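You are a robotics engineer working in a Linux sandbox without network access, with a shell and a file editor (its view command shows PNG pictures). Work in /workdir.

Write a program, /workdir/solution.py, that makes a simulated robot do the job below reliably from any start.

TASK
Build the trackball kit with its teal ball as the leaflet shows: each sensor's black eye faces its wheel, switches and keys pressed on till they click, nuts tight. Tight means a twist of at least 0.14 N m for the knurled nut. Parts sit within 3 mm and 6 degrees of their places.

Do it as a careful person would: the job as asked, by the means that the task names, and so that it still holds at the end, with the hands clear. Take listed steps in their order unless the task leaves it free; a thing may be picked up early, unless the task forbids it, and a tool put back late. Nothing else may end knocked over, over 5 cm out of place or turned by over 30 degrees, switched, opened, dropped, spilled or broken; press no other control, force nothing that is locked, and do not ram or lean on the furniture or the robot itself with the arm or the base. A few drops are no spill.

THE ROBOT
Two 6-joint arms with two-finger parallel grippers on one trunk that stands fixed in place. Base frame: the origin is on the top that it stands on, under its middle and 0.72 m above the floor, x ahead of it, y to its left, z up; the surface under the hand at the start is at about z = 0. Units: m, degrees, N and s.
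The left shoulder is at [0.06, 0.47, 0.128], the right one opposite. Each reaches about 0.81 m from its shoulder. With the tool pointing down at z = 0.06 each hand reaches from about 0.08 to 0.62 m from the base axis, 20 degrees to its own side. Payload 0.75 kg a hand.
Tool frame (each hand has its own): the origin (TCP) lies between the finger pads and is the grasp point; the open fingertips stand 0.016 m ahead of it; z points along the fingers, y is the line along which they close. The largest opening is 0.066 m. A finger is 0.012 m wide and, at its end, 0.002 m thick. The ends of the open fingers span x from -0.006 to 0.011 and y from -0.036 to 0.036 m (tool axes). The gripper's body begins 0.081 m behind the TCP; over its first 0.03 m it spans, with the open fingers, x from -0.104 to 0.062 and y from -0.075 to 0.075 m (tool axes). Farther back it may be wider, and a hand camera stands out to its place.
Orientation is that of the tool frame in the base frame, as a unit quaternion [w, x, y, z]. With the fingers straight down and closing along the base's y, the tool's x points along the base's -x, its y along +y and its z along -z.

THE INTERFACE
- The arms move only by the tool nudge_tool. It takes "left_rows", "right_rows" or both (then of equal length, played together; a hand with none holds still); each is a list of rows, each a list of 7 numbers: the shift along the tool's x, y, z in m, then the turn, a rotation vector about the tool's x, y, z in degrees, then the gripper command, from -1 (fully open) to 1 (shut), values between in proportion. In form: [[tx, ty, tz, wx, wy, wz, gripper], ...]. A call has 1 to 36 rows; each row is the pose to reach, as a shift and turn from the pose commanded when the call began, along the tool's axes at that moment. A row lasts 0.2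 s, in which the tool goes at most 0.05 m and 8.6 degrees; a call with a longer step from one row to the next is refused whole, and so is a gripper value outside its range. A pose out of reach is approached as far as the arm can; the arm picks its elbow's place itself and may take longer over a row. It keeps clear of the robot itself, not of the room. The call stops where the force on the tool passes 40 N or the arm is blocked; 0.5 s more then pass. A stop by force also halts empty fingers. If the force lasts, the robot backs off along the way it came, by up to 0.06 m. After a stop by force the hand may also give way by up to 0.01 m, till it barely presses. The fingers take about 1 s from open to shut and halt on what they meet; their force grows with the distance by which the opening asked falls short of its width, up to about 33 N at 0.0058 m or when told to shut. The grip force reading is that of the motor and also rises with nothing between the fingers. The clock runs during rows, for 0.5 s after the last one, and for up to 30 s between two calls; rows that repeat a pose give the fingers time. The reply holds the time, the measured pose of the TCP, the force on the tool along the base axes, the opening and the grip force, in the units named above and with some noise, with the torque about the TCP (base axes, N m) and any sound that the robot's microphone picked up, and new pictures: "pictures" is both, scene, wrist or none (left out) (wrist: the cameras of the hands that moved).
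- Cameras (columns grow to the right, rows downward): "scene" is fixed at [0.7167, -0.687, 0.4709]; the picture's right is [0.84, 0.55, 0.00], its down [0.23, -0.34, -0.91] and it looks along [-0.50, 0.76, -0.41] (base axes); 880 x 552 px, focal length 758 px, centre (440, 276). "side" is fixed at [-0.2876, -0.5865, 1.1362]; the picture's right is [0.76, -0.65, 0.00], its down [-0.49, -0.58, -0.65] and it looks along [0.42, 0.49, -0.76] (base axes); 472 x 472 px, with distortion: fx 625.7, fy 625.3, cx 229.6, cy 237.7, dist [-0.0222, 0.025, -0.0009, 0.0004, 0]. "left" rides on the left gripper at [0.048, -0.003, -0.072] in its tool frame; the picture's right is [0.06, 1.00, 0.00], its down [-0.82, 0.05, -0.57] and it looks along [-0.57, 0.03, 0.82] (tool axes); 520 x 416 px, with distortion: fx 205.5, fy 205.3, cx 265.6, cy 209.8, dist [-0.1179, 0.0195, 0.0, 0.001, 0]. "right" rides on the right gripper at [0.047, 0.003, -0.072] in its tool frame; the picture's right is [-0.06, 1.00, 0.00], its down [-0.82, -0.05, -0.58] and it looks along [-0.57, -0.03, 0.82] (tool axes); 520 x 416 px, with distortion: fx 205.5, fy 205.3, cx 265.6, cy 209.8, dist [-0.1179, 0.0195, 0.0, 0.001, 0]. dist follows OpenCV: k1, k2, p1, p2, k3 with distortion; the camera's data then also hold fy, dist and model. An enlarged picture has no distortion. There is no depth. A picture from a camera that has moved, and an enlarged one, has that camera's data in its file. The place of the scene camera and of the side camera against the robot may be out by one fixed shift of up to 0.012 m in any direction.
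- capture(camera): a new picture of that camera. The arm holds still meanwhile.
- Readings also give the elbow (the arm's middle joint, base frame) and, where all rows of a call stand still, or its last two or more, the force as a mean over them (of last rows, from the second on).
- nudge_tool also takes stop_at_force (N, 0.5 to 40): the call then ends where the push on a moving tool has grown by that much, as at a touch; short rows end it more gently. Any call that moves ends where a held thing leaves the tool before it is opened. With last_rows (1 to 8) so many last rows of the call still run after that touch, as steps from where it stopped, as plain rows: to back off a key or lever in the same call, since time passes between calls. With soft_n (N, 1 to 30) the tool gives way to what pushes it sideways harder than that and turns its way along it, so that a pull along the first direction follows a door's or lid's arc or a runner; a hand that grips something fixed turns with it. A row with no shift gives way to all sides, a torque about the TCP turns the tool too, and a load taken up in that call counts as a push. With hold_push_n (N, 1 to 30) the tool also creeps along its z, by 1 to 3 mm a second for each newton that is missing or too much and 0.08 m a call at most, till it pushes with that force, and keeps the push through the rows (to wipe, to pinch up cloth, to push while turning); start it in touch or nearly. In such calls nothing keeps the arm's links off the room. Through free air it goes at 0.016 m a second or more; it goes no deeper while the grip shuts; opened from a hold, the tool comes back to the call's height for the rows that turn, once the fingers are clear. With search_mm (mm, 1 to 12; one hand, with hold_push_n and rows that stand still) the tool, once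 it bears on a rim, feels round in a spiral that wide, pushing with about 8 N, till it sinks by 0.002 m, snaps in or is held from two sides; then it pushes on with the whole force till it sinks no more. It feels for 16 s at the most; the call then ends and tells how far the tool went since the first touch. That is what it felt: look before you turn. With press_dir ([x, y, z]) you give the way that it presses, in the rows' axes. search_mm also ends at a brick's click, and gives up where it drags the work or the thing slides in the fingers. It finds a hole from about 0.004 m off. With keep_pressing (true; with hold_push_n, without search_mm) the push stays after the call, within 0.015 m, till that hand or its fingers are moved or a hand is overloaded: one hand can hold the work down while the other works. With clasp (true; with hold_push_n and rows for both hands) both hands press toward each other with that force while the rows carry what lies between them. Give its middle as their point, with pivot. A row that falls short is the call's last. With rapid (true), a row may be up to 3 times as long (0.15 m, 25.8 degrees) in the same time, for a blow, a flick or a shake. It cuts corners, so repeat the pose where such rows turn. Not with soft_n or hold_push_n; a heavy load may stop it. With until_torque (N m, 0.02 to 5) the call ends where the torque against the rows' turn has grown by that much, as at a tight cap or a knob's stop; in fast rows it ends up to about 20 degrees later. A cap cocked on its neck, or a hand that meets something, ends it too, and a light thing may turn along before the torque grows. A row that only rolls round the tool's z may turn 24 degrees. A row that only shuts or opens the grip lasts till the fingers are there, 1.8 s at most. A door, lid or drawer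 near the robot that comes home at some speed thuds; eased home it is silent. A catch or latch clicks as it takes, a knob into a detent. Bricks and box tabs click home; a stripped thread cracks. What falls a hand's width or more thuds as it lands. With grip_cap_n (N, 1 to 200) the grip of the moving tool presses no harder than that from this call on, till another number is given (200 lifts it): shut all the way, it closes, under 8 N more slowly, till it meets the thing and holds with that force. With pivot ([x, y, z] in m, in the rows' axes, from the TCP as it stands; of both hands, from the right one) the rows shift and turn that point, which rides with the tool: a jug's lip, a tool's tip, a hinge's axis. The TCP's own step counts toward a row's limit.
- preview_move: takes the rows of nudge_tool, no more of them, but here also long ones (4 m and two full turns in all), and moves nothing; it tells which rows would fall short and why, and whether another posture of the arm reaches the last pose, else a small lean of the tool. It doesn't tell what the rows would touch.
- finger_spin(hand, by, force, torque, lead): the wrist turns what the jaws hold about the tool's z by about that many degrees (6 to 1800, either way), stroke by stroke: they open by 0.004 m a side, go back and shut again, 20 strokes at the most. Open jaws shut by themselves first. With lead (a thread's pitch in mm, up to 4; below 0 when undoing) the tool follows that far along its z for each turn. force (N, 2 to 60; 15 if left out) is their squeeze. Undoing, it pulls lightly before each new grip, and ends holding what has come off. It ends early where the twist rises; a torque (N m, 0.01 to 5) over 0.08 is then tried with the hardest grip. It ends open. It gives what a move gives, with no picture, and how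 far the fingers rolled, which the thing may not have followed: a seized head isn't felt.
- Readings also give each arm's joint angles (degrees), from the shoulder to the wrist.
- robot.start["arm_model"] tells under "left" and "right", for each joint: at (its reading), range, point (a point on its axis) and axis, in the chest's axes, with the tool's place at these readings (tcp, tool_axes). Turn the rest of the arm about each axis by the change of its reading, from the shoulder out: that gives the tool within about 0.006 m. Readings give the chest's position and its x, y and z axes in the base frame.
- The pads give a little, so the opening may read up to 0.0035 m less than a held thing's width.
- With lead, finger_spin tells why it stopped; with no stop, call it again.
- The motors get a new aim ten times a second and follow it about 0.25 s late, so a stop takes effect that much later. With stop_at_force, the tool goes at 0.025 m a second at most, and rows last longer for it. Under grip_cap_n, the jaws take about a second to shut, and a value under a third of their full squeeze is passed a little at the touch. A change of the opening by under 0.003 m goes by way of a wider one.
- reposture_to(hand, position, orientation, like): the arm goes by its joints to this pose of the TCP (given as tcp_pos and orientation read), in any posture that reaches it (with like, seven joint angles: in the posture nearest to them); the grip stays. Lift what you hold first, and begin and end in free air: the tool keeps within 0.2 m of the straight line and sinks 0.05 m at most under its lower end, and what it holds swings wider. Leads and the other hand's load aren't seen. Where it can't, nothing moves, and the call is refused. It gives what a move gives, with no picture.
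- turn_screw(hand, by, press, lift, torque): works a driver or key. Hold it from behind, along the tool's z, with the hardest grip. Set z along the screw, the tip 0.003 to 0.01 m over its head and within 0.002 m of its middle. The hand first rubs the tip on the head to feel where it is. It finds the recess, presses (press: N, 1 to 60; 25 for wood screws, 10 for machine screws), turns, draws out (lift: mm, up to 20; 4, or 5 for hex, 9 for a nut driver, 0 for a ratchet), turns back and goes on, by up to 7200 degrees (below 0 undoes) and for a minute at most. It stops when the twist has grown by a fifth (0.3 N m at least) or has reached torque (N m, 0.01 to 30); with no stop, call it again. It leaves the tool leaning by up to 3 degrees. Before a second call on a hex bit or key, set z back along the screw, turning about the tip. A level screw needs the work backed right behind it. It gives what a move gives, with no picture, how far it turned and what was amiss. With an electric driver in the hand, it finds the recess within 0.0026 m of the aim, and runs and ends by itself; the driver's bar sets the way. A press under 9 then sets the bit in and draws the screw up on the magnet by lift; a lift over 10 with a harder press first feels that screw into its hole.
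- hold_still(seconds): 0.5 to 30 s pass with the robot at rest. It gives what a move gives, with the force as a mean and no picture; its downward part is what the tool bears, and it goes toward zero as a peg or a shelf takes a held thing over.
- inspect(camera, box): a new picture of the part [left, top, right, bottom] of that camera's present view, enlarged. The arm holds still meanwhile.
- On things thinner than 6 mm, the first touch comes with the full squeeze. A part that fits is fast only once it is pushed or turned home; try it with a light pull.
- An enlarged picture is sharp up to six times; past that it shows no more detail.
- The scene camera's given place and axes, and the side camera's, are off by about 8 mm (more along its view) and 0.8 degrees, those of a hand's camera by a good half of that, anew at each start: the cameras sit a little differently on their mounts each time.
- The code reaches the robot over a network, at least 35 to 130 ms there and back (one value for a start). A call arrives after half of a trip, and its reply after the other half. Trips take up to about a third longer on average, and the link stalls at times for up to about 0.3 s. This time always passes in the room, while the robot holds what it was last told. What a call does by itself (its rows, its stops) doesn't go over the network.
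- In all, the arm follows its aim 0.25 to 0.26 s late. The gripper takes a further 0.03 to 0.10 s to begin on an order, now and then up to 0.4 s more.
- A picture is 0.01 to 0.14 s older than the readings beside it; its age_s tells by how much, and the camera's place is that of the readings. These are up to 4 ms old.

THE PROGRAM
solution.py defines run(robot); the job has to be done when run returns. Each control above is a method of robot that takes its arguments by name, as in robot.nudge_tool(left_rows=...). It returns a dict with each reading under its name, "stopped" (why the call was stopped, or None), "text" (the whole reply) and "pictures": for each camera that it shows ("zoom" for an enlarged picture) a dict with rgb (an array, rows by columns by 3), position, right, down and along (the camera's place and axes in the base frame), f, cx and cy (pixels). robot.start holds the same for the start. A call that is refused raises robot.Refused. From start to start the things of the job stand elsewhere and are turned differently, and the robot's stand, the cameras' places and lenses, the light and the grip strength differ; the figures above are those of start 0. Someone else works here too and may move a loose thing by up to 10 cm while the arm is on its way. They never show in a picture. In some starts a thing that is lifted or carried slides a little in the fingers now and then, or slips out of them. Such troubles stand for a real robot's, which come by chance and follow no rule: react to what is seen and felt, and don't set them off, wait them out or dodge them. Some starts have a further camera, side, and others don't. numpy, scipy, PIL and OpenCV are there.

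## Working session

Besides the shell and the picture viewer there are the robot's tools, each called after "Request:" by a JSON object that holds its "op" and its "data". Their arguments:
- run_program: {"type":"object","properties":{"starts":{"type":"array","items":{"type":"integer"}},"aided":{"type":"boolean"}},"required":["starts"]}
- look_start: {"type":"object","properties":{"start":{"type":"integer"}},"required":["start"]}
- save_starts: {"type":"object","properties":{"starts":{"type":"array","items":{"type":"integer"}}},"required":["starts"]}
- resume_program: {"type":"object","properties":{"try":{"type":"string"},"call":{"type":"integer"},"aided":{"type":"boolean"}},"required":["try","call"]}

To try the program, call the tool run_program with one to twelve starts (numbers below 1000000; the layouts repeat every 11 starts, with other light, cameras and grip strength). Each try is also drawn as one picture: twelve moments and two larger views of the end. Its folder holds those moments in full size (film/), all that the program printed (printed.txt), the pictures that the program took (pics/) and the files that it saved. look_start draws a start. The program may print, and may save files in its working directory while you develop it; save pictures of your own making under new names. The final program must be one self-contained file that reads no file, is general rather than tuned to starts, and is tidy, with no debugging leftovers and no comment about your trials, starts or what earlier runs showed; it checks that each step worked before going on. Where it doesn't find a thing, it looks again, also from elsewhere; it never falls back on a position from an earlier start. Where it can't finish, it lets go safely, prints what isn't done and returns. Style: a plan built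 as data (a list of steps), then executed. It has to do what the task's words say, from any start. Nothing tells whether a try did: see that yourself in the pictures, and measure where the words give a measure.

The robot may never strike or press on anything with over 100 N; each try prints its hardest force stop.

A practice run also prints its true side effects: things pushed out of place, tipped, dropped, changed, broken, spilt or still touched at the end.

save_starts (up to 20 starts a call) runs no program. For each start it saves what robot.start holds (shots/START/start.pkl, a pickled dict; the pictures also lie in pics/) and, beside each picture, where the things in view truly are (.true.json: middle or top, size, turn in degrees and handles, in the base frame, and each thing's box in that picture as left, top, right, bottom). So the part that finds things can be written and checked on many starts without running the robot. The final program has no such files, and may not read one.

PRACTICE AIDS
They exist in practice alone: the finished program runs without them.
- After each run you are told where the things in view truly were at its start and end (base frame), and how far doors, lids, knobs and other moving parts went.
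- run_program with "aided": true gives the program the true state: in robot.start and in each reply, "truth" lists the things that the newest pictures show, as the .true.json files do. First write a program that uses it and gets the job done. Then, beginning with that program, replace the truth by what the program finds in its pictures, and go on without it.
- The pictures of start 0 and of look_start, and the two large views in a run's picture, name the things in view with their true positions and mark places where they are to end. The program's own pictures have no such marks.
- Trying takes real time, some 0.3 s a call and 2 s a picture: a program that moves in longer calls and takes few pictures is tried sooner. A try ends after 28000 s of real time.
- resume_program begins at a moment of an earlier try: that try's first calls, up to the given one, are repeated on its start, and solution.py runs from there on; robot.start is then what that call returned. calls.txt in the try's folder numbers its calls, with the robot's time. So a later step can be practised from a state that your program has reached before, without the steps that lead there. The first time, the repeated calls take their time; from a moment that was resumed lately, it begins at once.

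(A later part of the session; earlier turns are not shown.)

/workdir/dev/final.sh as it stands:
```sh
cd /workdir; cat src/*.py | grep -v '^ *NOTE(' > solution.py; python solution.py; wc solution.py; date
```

```bash
cd /workdir; sh dev/final.sh; cat src/a_geometry.py src/b_kit.py
```

```text
 1957 11520 97717 solution.py
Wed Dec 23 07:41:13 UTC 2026
"""Builds the trackball kit in the order of its leaflet.

Every part has a solid model whose edges are fitted to enlarged pictures from the hand cameras. The arms are first
calibrated on the kit's base and the table is searched for the parts. Each step of PLAN then takes a part, lines it up
over its seat by sight, lowers it in, presses or tightens it, and checks the result; a step that fails is tried anew.

Lengths are in millimetres and poses are 4 x 4 matrices.
"""
import copy
import functools
import itertools
from dataclasses import dataclass, field

import cv2
import numpy as np
from scipy.spatial import ConvexHull
from scipy.spatial.transform import Rotation


# ---------------------------------------------------------------- rigid motions

def rotation(vector):
    return cv2.Rodrigues(np.asarray(vector, float))[0]


def rotvec(matrix):
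    return Rotation.from_matrix(matrix[:3, :3]).as_rotvec()


def frame(turn=None, origin=(0, 0, 0)):
    pose = np.eye(4)
    if turn is not None:
        pose[:3, :3] = turn[:3, :3]
    pose[:3, 3] = origin
    return pose


def shift(x=0.0, y=0.0, z=0.0):
    return frame(origin=(x, y, z))


def spin(x=0.0, y=0.0, z=0.0):
    """A turn given as a rotation vector in degrees."""
    return frame(rotation(np.radians([x, y, z])))


def inverse(pose):
    return frame(pose[:3, :3].T, -pose[:3, :3].T @ pose[:3, 3])


def carry(pose, points):
    return np.asarray(points, float) @ pose[:3, :3].T + pose[:3, 3]


def displaced(pose, twist):
    """The pose shifted by twist[:3] and turned about its own origin by twist[3:]."""
    return frame(rotation(twist[3:]) @ pose[:3, :3], pose[:3, 3] + twist[:3])


def twist_between(start, end):
    return np.r_[end[:3, 3] - start[:3, 3], rotvec(end[:3, :3] @ start[:3, :3].T)]


def unit(vectors):
    vectors = np.asarray(vectors, float)
    return vectors / np.maximum(np.linalg.norm(vectors, axis=-1, keepdims=True), 1e-12)


def length(vector):
    return float(np.linalg.norm(vector))


def heading(pose):
    return float(np.degrees(np.arctan2(pose[1, 0], pose[0, 0])))


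def levelled(pose):
    return shift(*pose[:2, 3]) @ spin(z=heading(pose))


def spread(x, y, z, about_x, about_y, about_z):
    """Standard deviations of a pose, from millimetres and degrees."""
    return np.r_[x, y, z, np.radians([about_x, about_y, about_z])]


# ---------------------------------------------------------------- solid shapes

GRAZING = 0.06  # a face shows its edges if its normal points toward the eye by more than this


class Shape:
    """Convex solids, which hide and collide, and edges, which show in pictures.

    An edge is a row of its two ends and the normals of its two faces, a flag
    for rounded surfaces (these show only as an outline) and a weight.
    """

    def __init__(self, edges=(), solids=()):
        self.edges = np.array(edges, float).reshape(-1, 14)
        self.solids = list(solids)

    def __add__(self, other):
        return Shape(np.vstack([self.edges, other.edges]), self.solids + other.solids)

    def at(self, pose):
        turn, edges = pose[:3, :3], self.edges
        moved = np.hstack([carry(pose, edges[:, 0:3]), carry(pose, edges[:, 3:6]),
                           edges[:, 6:9] @ turn.T, edges[:, 9:12] @ turn.T, edges[:, 12:]])
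        solids = []
        for corners, normals, limits, paint in self.solids:
            turned = normals @ turn.T
            solids.append((carry(pose, corners), turned, limits + turned @ pose[:3, 3], paint))
        return Shape(moved, solids)

    def only_solids(self):
        return Shape((), self.solids)

    def only_edges(self):
        return Shape(self.edges)

    def corners(self):
        return np.vstack([solid[0] for solid in self.solids])

    def first_hit(self, eye, rays):
        """For unit rays from the eye: the distance to the nearest solid, and its index."""
        nearest, which = np.full(len(rays), np.inf), np.full(len(rays), -1)
        for index, (corners, normals, limits, _) in enumerate(self.solids):
            middle = corners.mean(0)
            towards = middle - eye
            radius2 = ((corners - middle) ** 2).sum(1).max()
            near = np.flatnonzero(towards @ towards - (rays @ towards) ** 2 < radius2)
            if not len(near):
                continue
            slope = rays[near] @ normals.T
            slope[np.abs(slope) < 1e-9] = 1e-9
            reach = (limits - 0.03 - normals @ eye) / slope
            enter = np.where(slope < 0, reach, 0).max(1)
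            leave = np.where(slope > 0, reach, np.inf).min(1)
            hit = (enter < leave) & (enter < nearest[near])
            nearest[near[hit]], which[near[hit]] = enter[hit], index
        return nearest, which


def join(shapes):
    return sum(shapes, Shape())


def rectangle(width, depth, radius=0.0):
    signs = ((1, 1), (-1, 1), (-1, -1), (1, -1))
    arc = np.linspace(0, np.pi / 2, 5) if radius else [0.0]
    return np.array([[sx * (width / 2 - radius) + radius * np.cos(a + k * np.pi / 2),
                      sy * (depth / 2 - radius) + radius * np.sin(a + k * np.pi / 2)]
                     for k, (sx, sy) in enumerate(signs) for a in arc])


def span(left, right, near, far):
    return np.array([[right, far], [left, far], [left, near], [right, near]])


def teeth(tip, root, count):
    angles = np.arange(2 * count) * np.pi / count
    return np.c_[np.cos(angles), np.sin(angles)] * np.tile([tip, root], count)[:, None]


def circle(radius, sides=24):
    angles = np.arange(sides) * 2 * np.pi / sides
    return radius * (1 + (np.pi / sides) ** 2 / 3) * np.c_[np.cos(angles), np.sin(angles)]


def prism(outline, bottom, top, paint, upper=None, weights=(0.4, 1.0, 1.0)):
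    """A convex outline drawn up along z; weights are for foot, side and top edges."""
    count = len(outline)
    low = np.c_[outline, np.full(count, bottom)]
    high = np.c_[outline if upper is None else upper, np.full(count, top)]
    after = (np.arange(count) + 1) % count
    sides = unit(np.cross(low[after] - low, high - low))
    up, edges = np.array([0.0, 0.0, 1.0]), []
    for i, j in enumerate(after):
        rounded = count > 8
        edges += [[*low[i], *low[j], *sides[i], *-up, 0, weights[0]],
                  [*low[j], *high[j], *sides[i], *sides[j], rounded, weights[1]],
                  [*high[i], *high[j], *sides[i], *up, 0, weights[2]]]
    limits = np.r_[(sides * low).sum(1), top, -bottom]
    solid = (np.vstack([low, high]), np.vstack([sides, up, -up]), limits, paint)
    return Shape([edge for edge in edges if edge[13] > 0], [solid])


def box(width, depth, bottom, top, paint, **options):
    return prism(rectangle(width, depth), bottom, top, paint, **options)


def rod(radius, bottom, top, paint, **options):
    return prism(circle(radius), bottom, top, paint, **options)


def rim(outline, height, weight=1.0, facing=1):
    """An edge drawn on a level face, such as that of an opening."""
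    points = np.c_[outline, np.full(len(outline), height)]
    return Shape([[*a, *b, 0, 0, facing, 0, 0, facing, 0, weight]
                  for a, b in zip(points, np.roll(points, -1, 0))])


def ribs(outline, bottom, top, weight):
    """Edges along z at the corners of an outline; their normals are short, so that they show only nearly face on."""
    normals = np.c_[unit(outline) * GRAZING / 0.72, np.zeros(len(outline))]
    return Shape([[x, y, bottom, x, y, top, *normal, *normal, 0, weight] for (x, y), normal in zip(outline, normals)])


def hoop(inner, outer, bottom, top, paint, sides=16):
    """The solids of a ring, without edges."""
    a, b = circle(inner, sides), circle(outer, sides)
    return join(prism(np.array([a[i - 1], b[i - 1], b[i], a[i]]), bottom, top, paint).only_solids()
                for i in range(sides))


def globe(radius, paint, count=600):
    heights, angles = np.linspace(-1, 1, count), np.arange(count) * np.pi * (3 - 5 ** 0.5)
    points = radius * np.c_[np.sqrt(1 - heights ** 2)[:, None] * np.c_[np.cos(angles), np.sin(angles)], heights]
    hull = ConvexHull(points)
    normals, limits = hull.equations[:, :3], -hull.equations[:, 3]
    edges = [[*points[np.delete(corners, k)].ravel(), *normals[face], *normals[other], 1, 1]
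             for face, corners in enumerate(hull.simplices)
             for k, other in enumerate(hull.neighbors[face]) if face < other]
    return Shape(edges, [(points, normals, limits, paint)])


# ---------------------------------------------------------------- the kit and the robot's body
# The kit's frame lies on the table midway between the posts; its y points away from the wrist rest.

BASE_TOP, AXLE, BOARD_SEAT, PLATE_SEAT = 15.5, 35.5, 20.5, 47.5
KEY_ROW, KEY_SPACING, POST_SPACING, REST_ROW = -76.0, 28.0, 57.0, -121.1
ALONG_X = spin(y=90)
ROLLER_LINES = (shift(y=24.5), spin(z=-90) @ shift(y=-24.5))
IDLER_LINE = spin(z=45) @ shift(y=-24.5)
ALL_EDGES = (1.0, 1.0, 1.0)


def pair(shape, x, y=0.0):
    return shape.at(shift(-x, y)) + shape.at(shift(x, y))


def forks(*places):
    """Forks along x, for an axle through the origin."""
    root, tip = span(-1.45, 1.45, 2.3, 6), span(-1.45, 1.45, 4.15, 6)
    prong = (prism(root, -2, 1.2, "blue", weights=(0, 0.7, 0))
             + prism(root, 1.2, 4.5, "blue", upper=tip, weights=(0, 1, 1)))
    fork = box(2.9, 12, -20, -2, "blue", weights=(0.3, 1, 0)) + prong + prong.at(spin(z=180))
    return join(fork.at(shift(x)) for x in places)


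def switch_shape(paint):
    band = box(14, 14, 7.3, 8, paint, weights=(1, 0, 1)).only_edges()
    stem = (box(5, 5, 13.3, 19.5, paint, weights=(0.3, 0.7, 0.3))
            + prism(rectangle(5, 5), 19.5, 20.4, paint, upper=rectangle(3.5, 3.5), weights=(0, 0.3, 0.3)))
    return box(14, 14, 0, 13.3, paint, weights=(0.6, 1, 1)) + band + stem


def cap_shape(paint):
    return prism(rectangle(26, 26, 2.6), 0, 14.3, paint, upper=rectangle(25.5, 25.5, 2.6))


ROLLER_FORKS, IDLER_FORKS = forks(-9.8, 9.8, 23.5), forks(-9.8, 9.8)
SLOT = box(9.8, 24.8, 0, 13.3, "blue")
POST = (rod(6.9, BASE_TOP, PLATE_SEAT, "steel", weights=(0.2, 0.5, 1))
        + rod(2.45, PLATE_SEAT, 71, "steel", weights=(0, 1, 0)))
PEG = rod(4.9, BASE_TOP, BOARD_SEAT, "blue") + rod(2, BOARD_SEAT, 27.5, "blue", weights=(0, 0.5, 0))
BASE = (prism(rectangle(149.5, 196, 13) + [0, -46.5], 1.5, BASE_TOP, "slate", weights=(0.2, 0.2, 0.5))
        + join((ROLLER_FORKS.at(shift(z=AXLE)) + SLOT.at(shift(42, 0, BASE_TOP))).at(line)
               for line in ROLLER_LINES)
        + IDLER_FORKS.at(IDLER_LINE @ shift(z=AXLE))
        + pair(box(16, 24, BASE_TOP, BOARD_SEAT, "blue"), KEY_SPACING, KEY_ROW)
        + pair(PEG, 50, KEY_ROW) + pair(POST, POST_SPACING)
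        + pair(rod(2.75, BASE_TOP, 24.5, "steel", weights=(0, 0.5, 0)), 40, REST_ROW))

SENSOR = (box(3, 18, 0, 29, "green", weights=(0.7, 1, 1))
          + prism(span(-7.45, -1.5, -4.95, 4.95), 14.8, 24.7, "black", weights=ALL_EDGES)
          + prism(span(1.5, 7.45, -4.95, 4.95), 14.8, 24.7, "white", weights=ALL_EDGES))
ROLLER = (rod(6, -7.5, 7.5, "black", weights=ALL_EDGES) + rod(2, -13.5, 28, "steel", weights=(1, 1, 0))
          + rod(11, 28, 32, "white", weights=ALL_EDGES)).at(ALONG_X)
IDLER = (rod(6, -7.5, 7.5, "red", weights=ALL_EDGES)
         + rod(2, -13.5, 13.5, "steel", weights=ALL_EDGES)).at(ALONG_X)
BOARD = (prism(rectangle(112, 34, 2), 0, 1.6, "green", weights=(0.2, 0.2, 1))
         + pair(box(20.5, 20.5, 1.6, 7, "black") + rim(rectangle(17.3, 17.3), 7, 0.3), KEY_SPACING)
         + pair(rim(circle(2.45), 1.6), 50)
         + prism(span(-5.95, 5.95, 2, 16), 1.6, 14.6, "steel")
         + prism(span(-5, 5, -12, -3), 1.6, 3.1, "black"))
PLATE = (prism(rectangle(142, 94, 8), 0, 10, "walnut").only_edges()
         + join(prism(outline, 0, 10, "walnut").only_solids().at(spin(z=turn)) for turn in (0, 180)
                for outline in (rectangle(43, 94, 8) + [49.5, 0], span(-36, 36, 28, 47),
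                                np.array([[28, 28], [12, 28], [28, 12]]),
                                np.array([[-28, 28], [-28, 12], [-12, 28]])))
         + hoop(26.7, 29.6, 0, 15, "brass") + rod(29.9, 10, 15, "brass").only_edges()
         + rim(circle(26.7, 48), 15) + pair(rim(circle(3), 10), POST_SPACING))
RING = (hoop(30.8, 36.9, 0, 8.6, "orange", sides=24)
        + join(rim(circle(30.8, 48), height, weight) + rim(teeth(38, 37, 24), height, weight)
               for height, weight in ((0, 0.3), (8.6, 1))))
KNURL = teeth(10.6, 9.63, 16)
NUT = (rod(10.1, 3, 15, "steel", weights=(0, 0.3, 0)) + rod(7, 0, 3, "steel", weights=(0.5, 0.5, 0))
       + prism(KNURL, 3, 15, "steel", weights=(0.5, 0, 1)).only_edges() + ribs(KNURL, 3, 15, 0.9)
       + rim(circle(2.9), 15, 2.5) + rim(circle(2.9), 0, 1.5, -1))
REST = (prism(rectangle(120, 37.6, 7.6), 0, 15, "walnut", weights=(0.4, 1, 0.4))
        + prism(rectangle(118.8, 36.55, 7.5), 15, 22.1, "tan", weights=(0, 1, 1)))
BALL = globe(26, "teal")
RACK_AXLE = 32.0
RACK = (prism(span(-30, 109, -59.7, 59.7), 0, 12, "wood")
        + join(shape.at(shift(0, y, RACK_AXLE))
               for shape, y in ((ROLLER_FORKS, -40), (ROLLER_FORKS, 0), (IDLER_FORKS, 40)))
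        + join(SLOT.at(shift(84, y, 12)) for y in (-28, 28)))

FINGERTIP = 16.0  # how far the fingers reach ahead of the TCP
PAD = 3.0  # the middle of their tips, along the tool's x
TIPS = np.array([PAD, 0, FINGERTIP])


def finger_shape(width):
    """Both fingers at an opening, in the tool's frame; only their ends have edges."""
    def section(sign, back, front, inner, outer):
        return span(back, front, *sorted([sign * (width / 2 + inner), sign * (width / 2 + outer)]))

    shape = Shape()
    for sign in (1, -1):
        tip, waist = section(sign, -1.5, 8.5, -0.07, 1.43), section(sign, -12.34, 14.35, 2.96, 15.06)
        shape += prism(waist, -14, FINGERTIP, "finger", upper=tip, weights=(0, 1, 2))
        shape += (prism(section(sign, -24, 21, 5.5, 29), -44, -14, "finger", upper=waist)
                  + prism(section(sign, -27, 31, 6, 31), -64, -44, "finger")
                  + prism(section(sign, -17, 22, 8, 31), -81, -64, "finger")).only_solids()
    return shape
```

```bash
cd /workdir; cat src/c_vision.py src/e_calibration.py src/f_parts.py
```

```text
# ---------------------------------------------------------------- fitting shapes to pictures

EDGE_CONTRAST = 0.06  # the step in tone at which an edge counts as half clear


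class Photo:
    """Pixels; what is worked out from them is kept for the latest few photos only."""

    def __init__(self, rgb):
        self.rgb = rgb


@functools.lru_cache(maxsize=3)
def tones(photo):
    """Lightness and two colour differences, on a logarithmic scale."""
    logs = np.log(cv2.GaussianBlur(photo.rgb.astype(np.float32), (0, 0), 0.8) + 25)
    return cv2.transform(logs, np.float32([[0.33, 0.34, 0.33], [1.0, -1.0, 0.0], [0.5, 0.5, -1.0]]))


class View:
    """An undistorted picture from a hand, with the arm's state when it was taken.

    The camera and the fingers are given in the frame that shapes are fitted in.
    """

    def __init__(self, picture, arm):
        self.arm, self.angles, self.width = arm, arm.angles, arm.width
        self.photo = Photo(picture["rgb"])
        self.focal = picture["f"]
        self.centre = np.array([picture["cx"], picture["cy"]]) - 0.5
        self.size = np.array(self.photo.rgb.shape[1::-1])
        self.camera, self.fingers = arm.mount, Shape()

    def placed(self, camera, fingers=Shape()):
        other = copy.copy(self)
        other.camera, other.fingers = camera, fingers
        return other

    @property
    def eye(self):
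        return self.camera[:3, 3]

    def project(self, points):
        local = carry(inverse(self.camera), points)
        return local[..., :2] / np.maximum(local[..., 2:], 1.0) * self.focal + self.centre

    def rays(self, pixels):
        flat = (np.asarray(pixels, float) - self.centre) / self.focal
        return unit(np.concatenate([flat, np.ones_like(flat[..., :1])], -1)) @ self.camera[:3, :3].T

    def on_level(self, pixels, height):
        rays = self.rays(pixels)
        return self.eye + rays * (height - self.eye[2]) / np.minimum(rays[..., 2:], -0.02)

    def shows(self, pixels, margin=3):
        return ((pixels > margin) & (pixels < self.size - 1 - margin)).all(-1)


def pick_pixels(image, pixels):
    grid = np.float32(pixels).reshape(len(pixels), -1, 2)
    values = cv2.remap(image, grid, None, cv2.INTER_LINEAR, borderMode=cv2.BORDER_REPLICATE)
    return values.reshape(pixels.shape[:-1] + image.shape[2:])


def edge_samples(view, shape, blockers, most=900):
    """Points on the edges in sight: place, pixel, normal in the picture and weight."""
    edges = shape.edges
    towards = unit(view.eye - (edges[:, 0:3] + edges[:, 3:6]) / 2)
    front1, front2 = (towards * edges[:, 6:9]).sum(1), (towards * edges[:, 9:12]).sum(1)
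    outline = (front1 > 0) != (front2 > 0)
    crease = (np.minimum(front1, front2) > GRAZING) & (edges[:, 12] == 0)
    edges = edges[outline | crease]
    spans = np.linalg.norm(view.project(edges[:, 0:3]) - view.project(edges[:, 3:6]), axis=1)
    ends = np.cumsum(np.minimum(spans, 1500))
    if not len(ends):
        return np.zeros((0, 3)), np.zeros((0, 2)), np.zeros((0, 2)), np.zeros(0)
    marks = np.arange(0.7, ends[-1], np.clip(ends[-1] / most, 1.5, 4.0))
    index = np.searchsorted(ends, marks)
    part = ((ends[index] - marks) / np.minimum(spans, 1500)[index])[:, None]
    edges = edges[index]
    points = edges[:, 0:3] * part + edges[:, 3:6] * (1 - part)
    keep = np.flatnonzero(view.shows(view.project(points)))
    distance = np.linalg.norm(points[keep] - view.eye, axis=1)
    nearest, _ = (shape + blockers + view.fingers).first_hit(view.eye, unit(points[keep] - view.eye))
    keep = keep[nearest > distance - 0.5]
    keep = keep[::len(keep) // (2 * most) + 1]
    points, edges = points[keep], edges[keep]
    pixels = view.project(points)
    along = unit(view.project(points + 0.1 * unit(edges[:, 3:6] - edges[:, 0:3])) - pixels)
    return points, pixels, along[:, ::-1] * [1, -1], edges[:, 13]


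def edge_profiles(view, pixels, normals, reach):
    """Along each normal: where the picture has a sharp edge lying the right way, and how clear."""
    steps = np.arange(-reach - 2, reach + 3)
    line = pixels[:, None] + normals[:, None] * steps[None, :, None]
    aside = normals[:, None, ::-1] * [1, -1]
    left, right = (pick_pixels(tones(view.photo), line + sign * aside) for sign in (1, -1))
    middle = (left + right) / 2
    across = np.linalg.norm(middle[:, 2:] - middle[:, :-2], axis=2)
    along = np.linalg.norm(left - right, axis=2)[:, 2:-2]
    before, here, after = across[:, :-2], across[:, 1:-1], across[:, 2:]
    peak = (here > before) & (here >= after)
    clear = here ** 2 / (here ** 2 + EDGE_CONTRAST ** 2 + (2.5 * along) ** 2)
    between = 0.5 * (after - before) / np.maximum(2 * here - before - after, 1e-6)
    return steps[2:-2] + np.where(peak, between, 0), np.where(peak, clear, 0), here


def match_edges(places, clear, contrast, expected, sigma):
    """The likely offset of each sample's edge near the expected one, and the trust in it."""
    near = clear * np.exp(-0.5 * ((places - expected[:, None]) / sigma) ** 2)
    favour = near * np.sqrt(contrast) + 1e-12
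    return (favour * places).sum(1) / favour.sum(1), near.max(1)


def pixel_rates(view, points, normals, origin):
    """How each sample moves along its normal with a twist of the shape about origin."""
    local = carry(inverse(view.camera), points)
    depth = local[:, 2:]
    rate = np.c_[normals, -(normals * local[:, :2]).sum(1, keepdims=True) / depth]
    rate = view.focal / depth * rate @ view.camera[:3, :3].T
    return np.c_[rate, np.cross(points - origin, rate)]


def weaker_half(pixels, weights, trust):
    """The mean trust over the worse half of the directions round the middle of the samples."""
    offsets = pixels - (pixels.min(0) + pixels.max(0)) / 2
    across, down = np.linalg.solve(np.linalg.cholesky(np.cov(offsets.T) + np.eye(2)), offsets.T)
    sector = np.int32(np.floor(np.arctan2(down, across) * 4 / np.pi)) % 8
    means = (np.bincount(sector, weights * trust, 8) + 0.3) / (np.bincount(sector, weights, 8) + 1)
    return float(np.sort(means)[:4].mean())


@dataclass
class Fit:
    pose: np.ndarray
    quality: float = 0.0  # the share of the edges that the pictures bear out
    all_round: float = 0.0  # the same for the shape's worse sides
    samples: int = 0
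    information: np.ndarray = field(default_factory=lambda: np.zeros((6, 6)))


def refine(sights, pose, deviation, prior=None, blurs=(6, 3, 1.6, 1.1)):
    """Draw a shape's edges onto those in the pictures, keeping near the prior pose.

    Each sight is a view, the shape to fit in it and the solids that may hide it.
    """
    prior = pose if prior is None else prior
    stiffness = np.diag(deviation ** -2.0)
    fit = Fit(pose)
    for sigma in blurs:
        rows = []
        for view, shape, blockers in sights:
            points, pixels, normals, weights = edge_samples(view, shape.at(pose), blockers)
            if len(points) > 8:
                rows.append((pixel_rates(view, points, normals, pose[:3, 3]), pixels, weights,
                             *edge_profiles(view, pixels, normals, int(3 * sigma + 3))))
        if not rows:
            return Fit(pose)
        rates, pixels, weights, places, clear, contrast = (np.concatenate(part) for part in zip(*rows))
        worth = weights * min(1.0, 60 / len(weights)) / max(0.8, sigma / 2) ** 2
        offset, step = twist_between(prior, pose), np.zeros(6)
        for _ in range(8):
            found, trust = match_edges(places, clear, contrast, rates @ step, sigma)
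            weighted = rates.T * (worth * trust)
            information = weighted @ rates
            step = np.linalg.solve(information + stiffness, weighted @ found - stiffness @ offset)
        pose = displaced(pose, step)
        _, trust = match_edges(places, clear, contrast, rates @ step, max(sigma, 1.6))
        fit = Fit(pose, trust @ weights / weights.sum(), weaker_half(pixels, weights, trust), len(weights), information)
    return fit


@functools.lru_cache(maxsize=2)
def edge_maps(photo, cell):
    """Coarse maps of edge clearness, one for each of eight directions."""
    gx = cv2.Sobel(tones(photo), cv2.CV_32F, 1, 0, scale=0.25)
    gy = cv2.Sobel(tones(photo), cv2.CV_32F, 0, 1, scale=0.25)
    xx, xy, yy = (gx * gx).sum(2), (gx * gy).sum(2), (gy * gy).sum(2)
    window, maps = np.ones((cell | 1, cell | 1), np.uint8), []
    for angle in np.arange(8) * np.pi / 8:
        c, s = np.float32(np.cos(angle)), np.float32(np.sin(angle))
        across = c * c * xx + 2 * c * s * xy + s * s * yy
        clear = across / (across + 4 * (xx + yy - across) + (1.5 * EDGE_CONTRAST) ** 2)
        maps.append(cv2.GaussianBlur(cv2.dilate(clear, window)[::cell, ::cell], (0, 0), 0.7))
    return np.array(maps) - 0.5 * np.mean(maps, axis=0)


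def slide(view, shape, pose, reach, blockers=Shape(), cell=4, level=True):
    """Shift the shape across the picture, by up to reach pixels, to where its edges match best."""
    points, pixels, normals, weights = edge_samples(view, shape.at(pose), blockers, most=200)
    if len(points) < 10:
        return -1.0, pose
    span = int(reach / cell) + 1
    maps = np.pad(edge_maps(view.photo, cell), ((0, 0), (span, span + 1), (span, span + 1)))
    direction = np.round(np.arctan2(normals[:, 1], normals[:, 0]) * 8 / np.pi).astype(int) % 8
    score = np.zeros((2 * span + 1, 2 * span + 1), np.float32)
    for (u, v), k, weight in zip(np.round(pixels / cell).astype(int), direction, weights):
        score += np.float32(weight) * maps[k, v:v + 2 * span + 1, u:u + 2 * span + 1]
    row, column = np.unravel_index(score.argmax(), score.shape)
    middle = points.mean(0)
    target = view.project(middle) + cell * np.array([column - span, row - span])
    if level:
        moved = view.on_level(target, middle[2])
    else:
        moved = view.eye + view.rays(target) * length(middle - view.eye)
    return float(score.max() / weights.sum()), shift(*(moved - middle)) @ pose


def track(view, shape, pose, deviation, blockers=Shape(), level=True):
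    """Fit a shape that is expected within a few deviations of the pose."""
    reach = min(2.5 * deviation[0] * view.focal / length(pose[:3, 3] - view.eye), 160)
    turned = [pose @ spin(z=turn * np.degrees(deviation[5])) for turn in (-1.5, 0, 1.5)]
    guesses = [pose] + [slide(view, shape, guess, reach, blockers, level=level)[1] for guess in turned]
    return max((refine([(view, shape, blockers)], guess, deviation, prior=pose) for guess in guesses),
               key=lambda fit: fit.quality)


# ---------------------------------------------------------------- calibration

MOUNT_SPREAD = spread(4, 4, 6, 0.3, 0.3, 0.3)
ARM_SPREAD = np.r_[np.radians([1, 1, 1, 3, 2, 5]), 4, 4, 3]  # joint offsets, then the stand's
SIGHTING_NOISE = spread(0.2, 0.2, 0.3, 0.08, 0.08, 0.08)
WELL_SEEN = 0.45  # the least quality of a fit to calibrate by


def fit_fingers(arm, views):
    """Where the fingers truly are in the frame that the camera's given place takes for the tool's."""
    sights = [(view.placed(arm.mount), finger_shape(view.width), Shape()) for view in views]
    view, shape, _ = sights[len(sights) // 2]
    guesses = [slide(view, shape, shift(*depth * arm.mount[:3, 2]), 90, level=False)[1]
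               for depth in range(-12, 13, 4)]
    return max((refine(sights, guess, MOUNT_SPREAD, prior=np.eye(4), blurs=(10, 6, 3, 1.6, 1.1))
                for guess in guesses), key=lambda fit: fit.quality)


def whitener(information, noise):
    covariance = np.linalg.inv(information) + np.diag(noise ** 2)
    return np.linalg.cholesky(np.linalg.inv(covariance)).T


def adjust_arms(arms, sightings, base):
    """Set the joint offsets and camera mounts that make all sightings of the base agree; give its pose."""
    seen = [(view, inverse(view.camera) @ fit.pose, whitener(fit.information + 1e-3 * np.eye(6), SIGHTING_NOISE))
            for view, fit in sightings]

    def unpack(values):
        for arm, own in zip(arms, values[3:].reshape(-1, 15)):
            arm.offsets, arm.stand = own[:6], own[6:9]
            arm.mount = inverse(displaced(np.eye(4), own[9:])) @ arm.finger_mount
        return displaced(base, np.r_[values[:2], 0, 0, 0, values[2]])

    def misfit(values):
        pose = unpack(values)
        errors = [np.r_[own[:9] / ARM_SPREAD, arm.finger_weight @ own[9:]]
                  for arm, own in zip(arms, values[3:].reshape(-1, 15))]
        for view, in_camera, weight in seen:
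            camera = view.arm.pose_at(view.angles) @ view.arm.mount
            errors.append(weight @ twist_between(pose, camera @ in_camera))
        return np.concatenate(errors)

    values = np.concatenate([np.zeros(3)] + [np.r_[arm.offsets, arm.stand, np.zeros(6)] for arm in arms])
    for tolerance in (1000, 30, 5, 2.5, 2.5, 2.5):
        errors = misfit(values)
        trust = (1 + (errors / tolerance) ** 2) ** -0.5
        rates = np.array([misfit(values + 1e-5 * one) - errors for one in np.eye(len(values))]) / 1e-5
        values = values - np.linalg.lstsq((rates * trust).T, errors * trust, rcond=None)[0]
    return unpack(values)


def set_mount(arm, views):
    """Correct the camera's place on the hand from views of the fingers."""
    fit = fit_fingers(arm, views)
    NOTE("mount", fit.quality)
    if fit.quality < WELL_SEEN:
        raise Setback(f"the {arm.side} camera does not see its fingers well")
    arm.mount = arm.finger_mount = inverse(fit.pose) @ arm.mount
    arm.finger_weight = whitener(fit.information + np.diag(MOUNT_SPREAD ** -2.0), SIGHTING_NOISE / 2)


# ---------------------------------------------------------------- the parts and the plan

UPRIGHT, UPSIDE_DOWN, ON_SIDE = np.eye(4), spin(x=180), spin(x=90)


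def pinch(contact, width, beyond=3.0, pad=PAD, leans=range(0, 360, 15), cost=0.0):
    """Holds that close along the contact frame's y, from all round it, with the tips beyond its origin."""
    return [(contact @ spin(z=turn) @ spin(y=lean) @ DOWN @ shift(-pad, 0, beyond - FINGERTIP), width, cost)
            for turn in (0, 180) for lean in leans]


class Kind:
    """A sort of thing: its shape, the paint it is spotted by, its holds and its ways of lying.

    The first few of the rests are steady enough to set it down in; after a fall it may lie tilted by up to askew.
    It looks the same after a turn of 360 / fold degrees about z; with axle, after any turn about x.
    With by_paint, nothing but its paints tells it from another kind or from itself turned round.
    """

    def __init__(self, name, shape, cue, holds=(), rests=(UPRIGHT,), steady=1, askew=180, fold=1, axle=False,
                 by_paint=False):
        self.name, self.shape, self.cue = name, shape, cue
        self.steady, self.fold, self.axle, self.by_paint = steady, fold, axle, by_paint
        self.grips, self.widths, self.costs = (np.array([hold[k] for hold in holds]) for k in range(3))
        corners = shape.corners()
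        self.hull = corners[ConvexHull(corners).vertices]
        self.middle = (corners.min(0) + corners.max(0)) / 2
        self.radius = np.linalg.norm(corners - self.middle, axis=1).max()
        self.rests = [self.grounded(rest) for rest in rests]
        self.tilts = [self.grounded(spin(y=tilt) @ spin(z=turn)) for tilt in range(0, askew + 1, 18)
                      for turn in np.arange(0, 360 / fold, 180 if axle else 18 / max(np.sin(np.radians(tilt)), 0.01))]
        self.symmetries = np.array([spin(z=360 * k / fold) @ spin(x=roll) for k in range(fold)
                                    for roll in range(0, 360, 15 if axle else 360)])

    def grounded(self, pose):
        return shift(z=-carry(pose, self.hull)[:, 2].min()) @ pose


def switch_kind(paint):
    return Kind(paint + " switch", switch_shape(paint), paint, pinch(shift(z=10.5), 14, 2.5), fold=4,
                rests=(UPRIGHT, ON_SIDE, spin(x=126)), steady=2, by_paint=True)


def cap_kind(paint):
    return Kind(paint + " key", cap_shape(paint), paint, pinch(shift(z=8), 26), fold=4,
                rests=(UPRIGHT, ON_SIDE), steady=2, askew=90, by_paint=True)


DRUM_HOLDS = pinch(shift(z=3.5), 12, 6.1, leans=range(-45, 46, 15))  # centred between the tops of the forks
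BASES = Kind("base", BASE, "blue")
RACKS = Kind("rack", RACK, "blue")
SENSORS = Kind("sensor", SENSOR, "green",
               pinch(shift(z=20.5) @ spin(z=90), 15) + pinch(shift(z=21.5), 18) + pinch(shift(z=8), 18)
               + pinch(shift(z=14.5) @ spin(x=90), 29),
               rests=[spin(y=tilt) for tilt in (0, 90, -90, 68, -68, 144, -144, 180)]
               + [ON_SIDE @ spin(z=roll) for roll in (0, 34, -34, 146, -146, 180)], steady=3, by_paint=True)
ROLLERS = Kind("slotted roller", ROLLER, "busy", DRUM_HOLDS, rests=(spin(y=-12),), askew=36, axle=True)
IDLERS = Kind("idler", IDLER, "red", DRUM_HOLDS, askew=36, fold=2, axle=True)
BOARDS = Kind("switch board", BOARD, "green",
              pinch(shift(0, 9, 9.5), 14, 4.0) + pinch(shift(0, 9, 9.5) @ spin(z=90), 12, 4.0), askew=72)
PLATES = Kind("top plate", PLATE, "yellow", pinch(shift(0, 36.7, 7), 20.6, 4.7), askew=54, fold=2)
NUTS = Kind("nut", NUT, "busy",
            pinch(shift(z=9), 22, 4.5) + pinch(shift(z=7.5), 22, 2.5, cost=5)
            + pinch(shift(z=7.5) @ ON_SIDE, 15, leans=[0], cost=5),
            rests=(UPRIGHT, ON_SIDE, ON_SIDE @ spin(z=11), UPSIDE_DOWN), steady=2, fold=16)
RINGS = Kind("ring", RING, "orange", pinch(shift(0, 34.2, 6), 7.6, 2.0), askew=72, fold=24)
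BALLS = Kind("teal ball", BALL, "teal", pinch(UPRIGHT, 52, 2.5), askew=0, fold=24, by_paint=True)
RESTS = Kind("wrist rest", REST, "cork", pinch(shift(z=12), 38, pad=-6), fold=2,
             rests=(UPRIGHT, ON_SIDE, UPSIDE_DOWN), steady=2)
RACKED = ((ROLLERS, shift(0, -40, RACK_AXLE)), (ROLLERS, shift(0, 0, RACK_AXLE)), (IDLERS, shift(0, 40, RACK_AXLE)))


@dataclass(eq=False)
class Step:
    """Bring a part to its seat in the kit's frame.

    It first meets the kit at entry above the seat, and is let go at drop above it.
    The hand leans by steepest degrees at most. Seated, it may look higher than it is by up to slack.
    """
    name: str
    kind: Kind
    seat: np.ndarray
    entry: float
    drop: float = 0.0
    slack: float = 5.0
    steepest: float = 35.0
    finish: str = ""


SENSOR_SEAT, ROLLER_SEAT, SWITCH_SEAT, CAP_SEAT, PLATE_TOP, BALL_SEAT = 15.8, 34.7, 23.3, 37.3, 58.0, 55.7
THREAD = 4.3  # how far a nut is screwed down from where it first rests on its post
NUT_START = PLATE_TOP + THREAD
PLAN = [
    Step("first sensor", SENSORS, ROLLER_LINES[0] @ shift(42, 0, SENSOR_SEAT), entry=14, steepest=50),
    Step("second sensor", SENSORS, ROLLER_LINES[1] @ shift(42, 0, SENSOR_SEAT), entry=14, steepest=50),
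    Step("first roller", ROLLERS, ROLLER_LINES[0] @ shift(z=ROLLER_SEAT), entry=11),
    Step("second roller", ROLLERS, ROLLER_LINES[1] @ shift(z=ROLLER_SEAT), entry=11),
    Step("idler", IDLERS, IDLER_LINE @ shift(z=ROLLER_SEAT), entry=11),
    Step("switch board", BOARDS, shift(0, KEY_ROW, BOARD_SEAT + 0.5), entry=9),
    Step("red switch", switch_kind("red"), shift(-KEY_SPACING, KEY_ROW, SWITCH_SEAT), entry=6, finish="click"),
    Step("yellow switch", switch_kind("yellow"), shift(KEY_SPACING, KEY_ROW, SWITCH_SEAT), entry=6, finish="click"),
    Step("red key", cap_kind("red"), shift(-KEY_SPACING, KEY_ROW, CAP_SEAT), entry=8, finish="click"),
    Step("yellow key", cap_kind("yellow"), shift(KEY_SPACING, KEY_ROW, CAP_SEAT), entry=8, finish="click"),
    Step("top plate", PLATES, shift(z=PLATE_TOP - 10), entry=26),
    Step("first nut", NUTS, shift(-POST_SPACING, 0, NUT_START), entry=11, slack=6.5, steepest=5, finish="tighten"),
    Step("second nut", NUTS, shift(POST_SPACING, 0, NUT_START), entry=11, slack=6.5, steepest=5, finish="tighten"),
    Step("ring", RINGS, shift(z=PLATE_TOP), entry=6, drop=2.3, slack=3),
    Step("ball", BALLS, shift(z=BALL_SEAT), entry=22, drop=19.5, slack=9),
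    Step("wrist rest", RESTS, shift(0, REST_ROW, BASE_TOP + 0.5), entry=11, slack=10),
]
```

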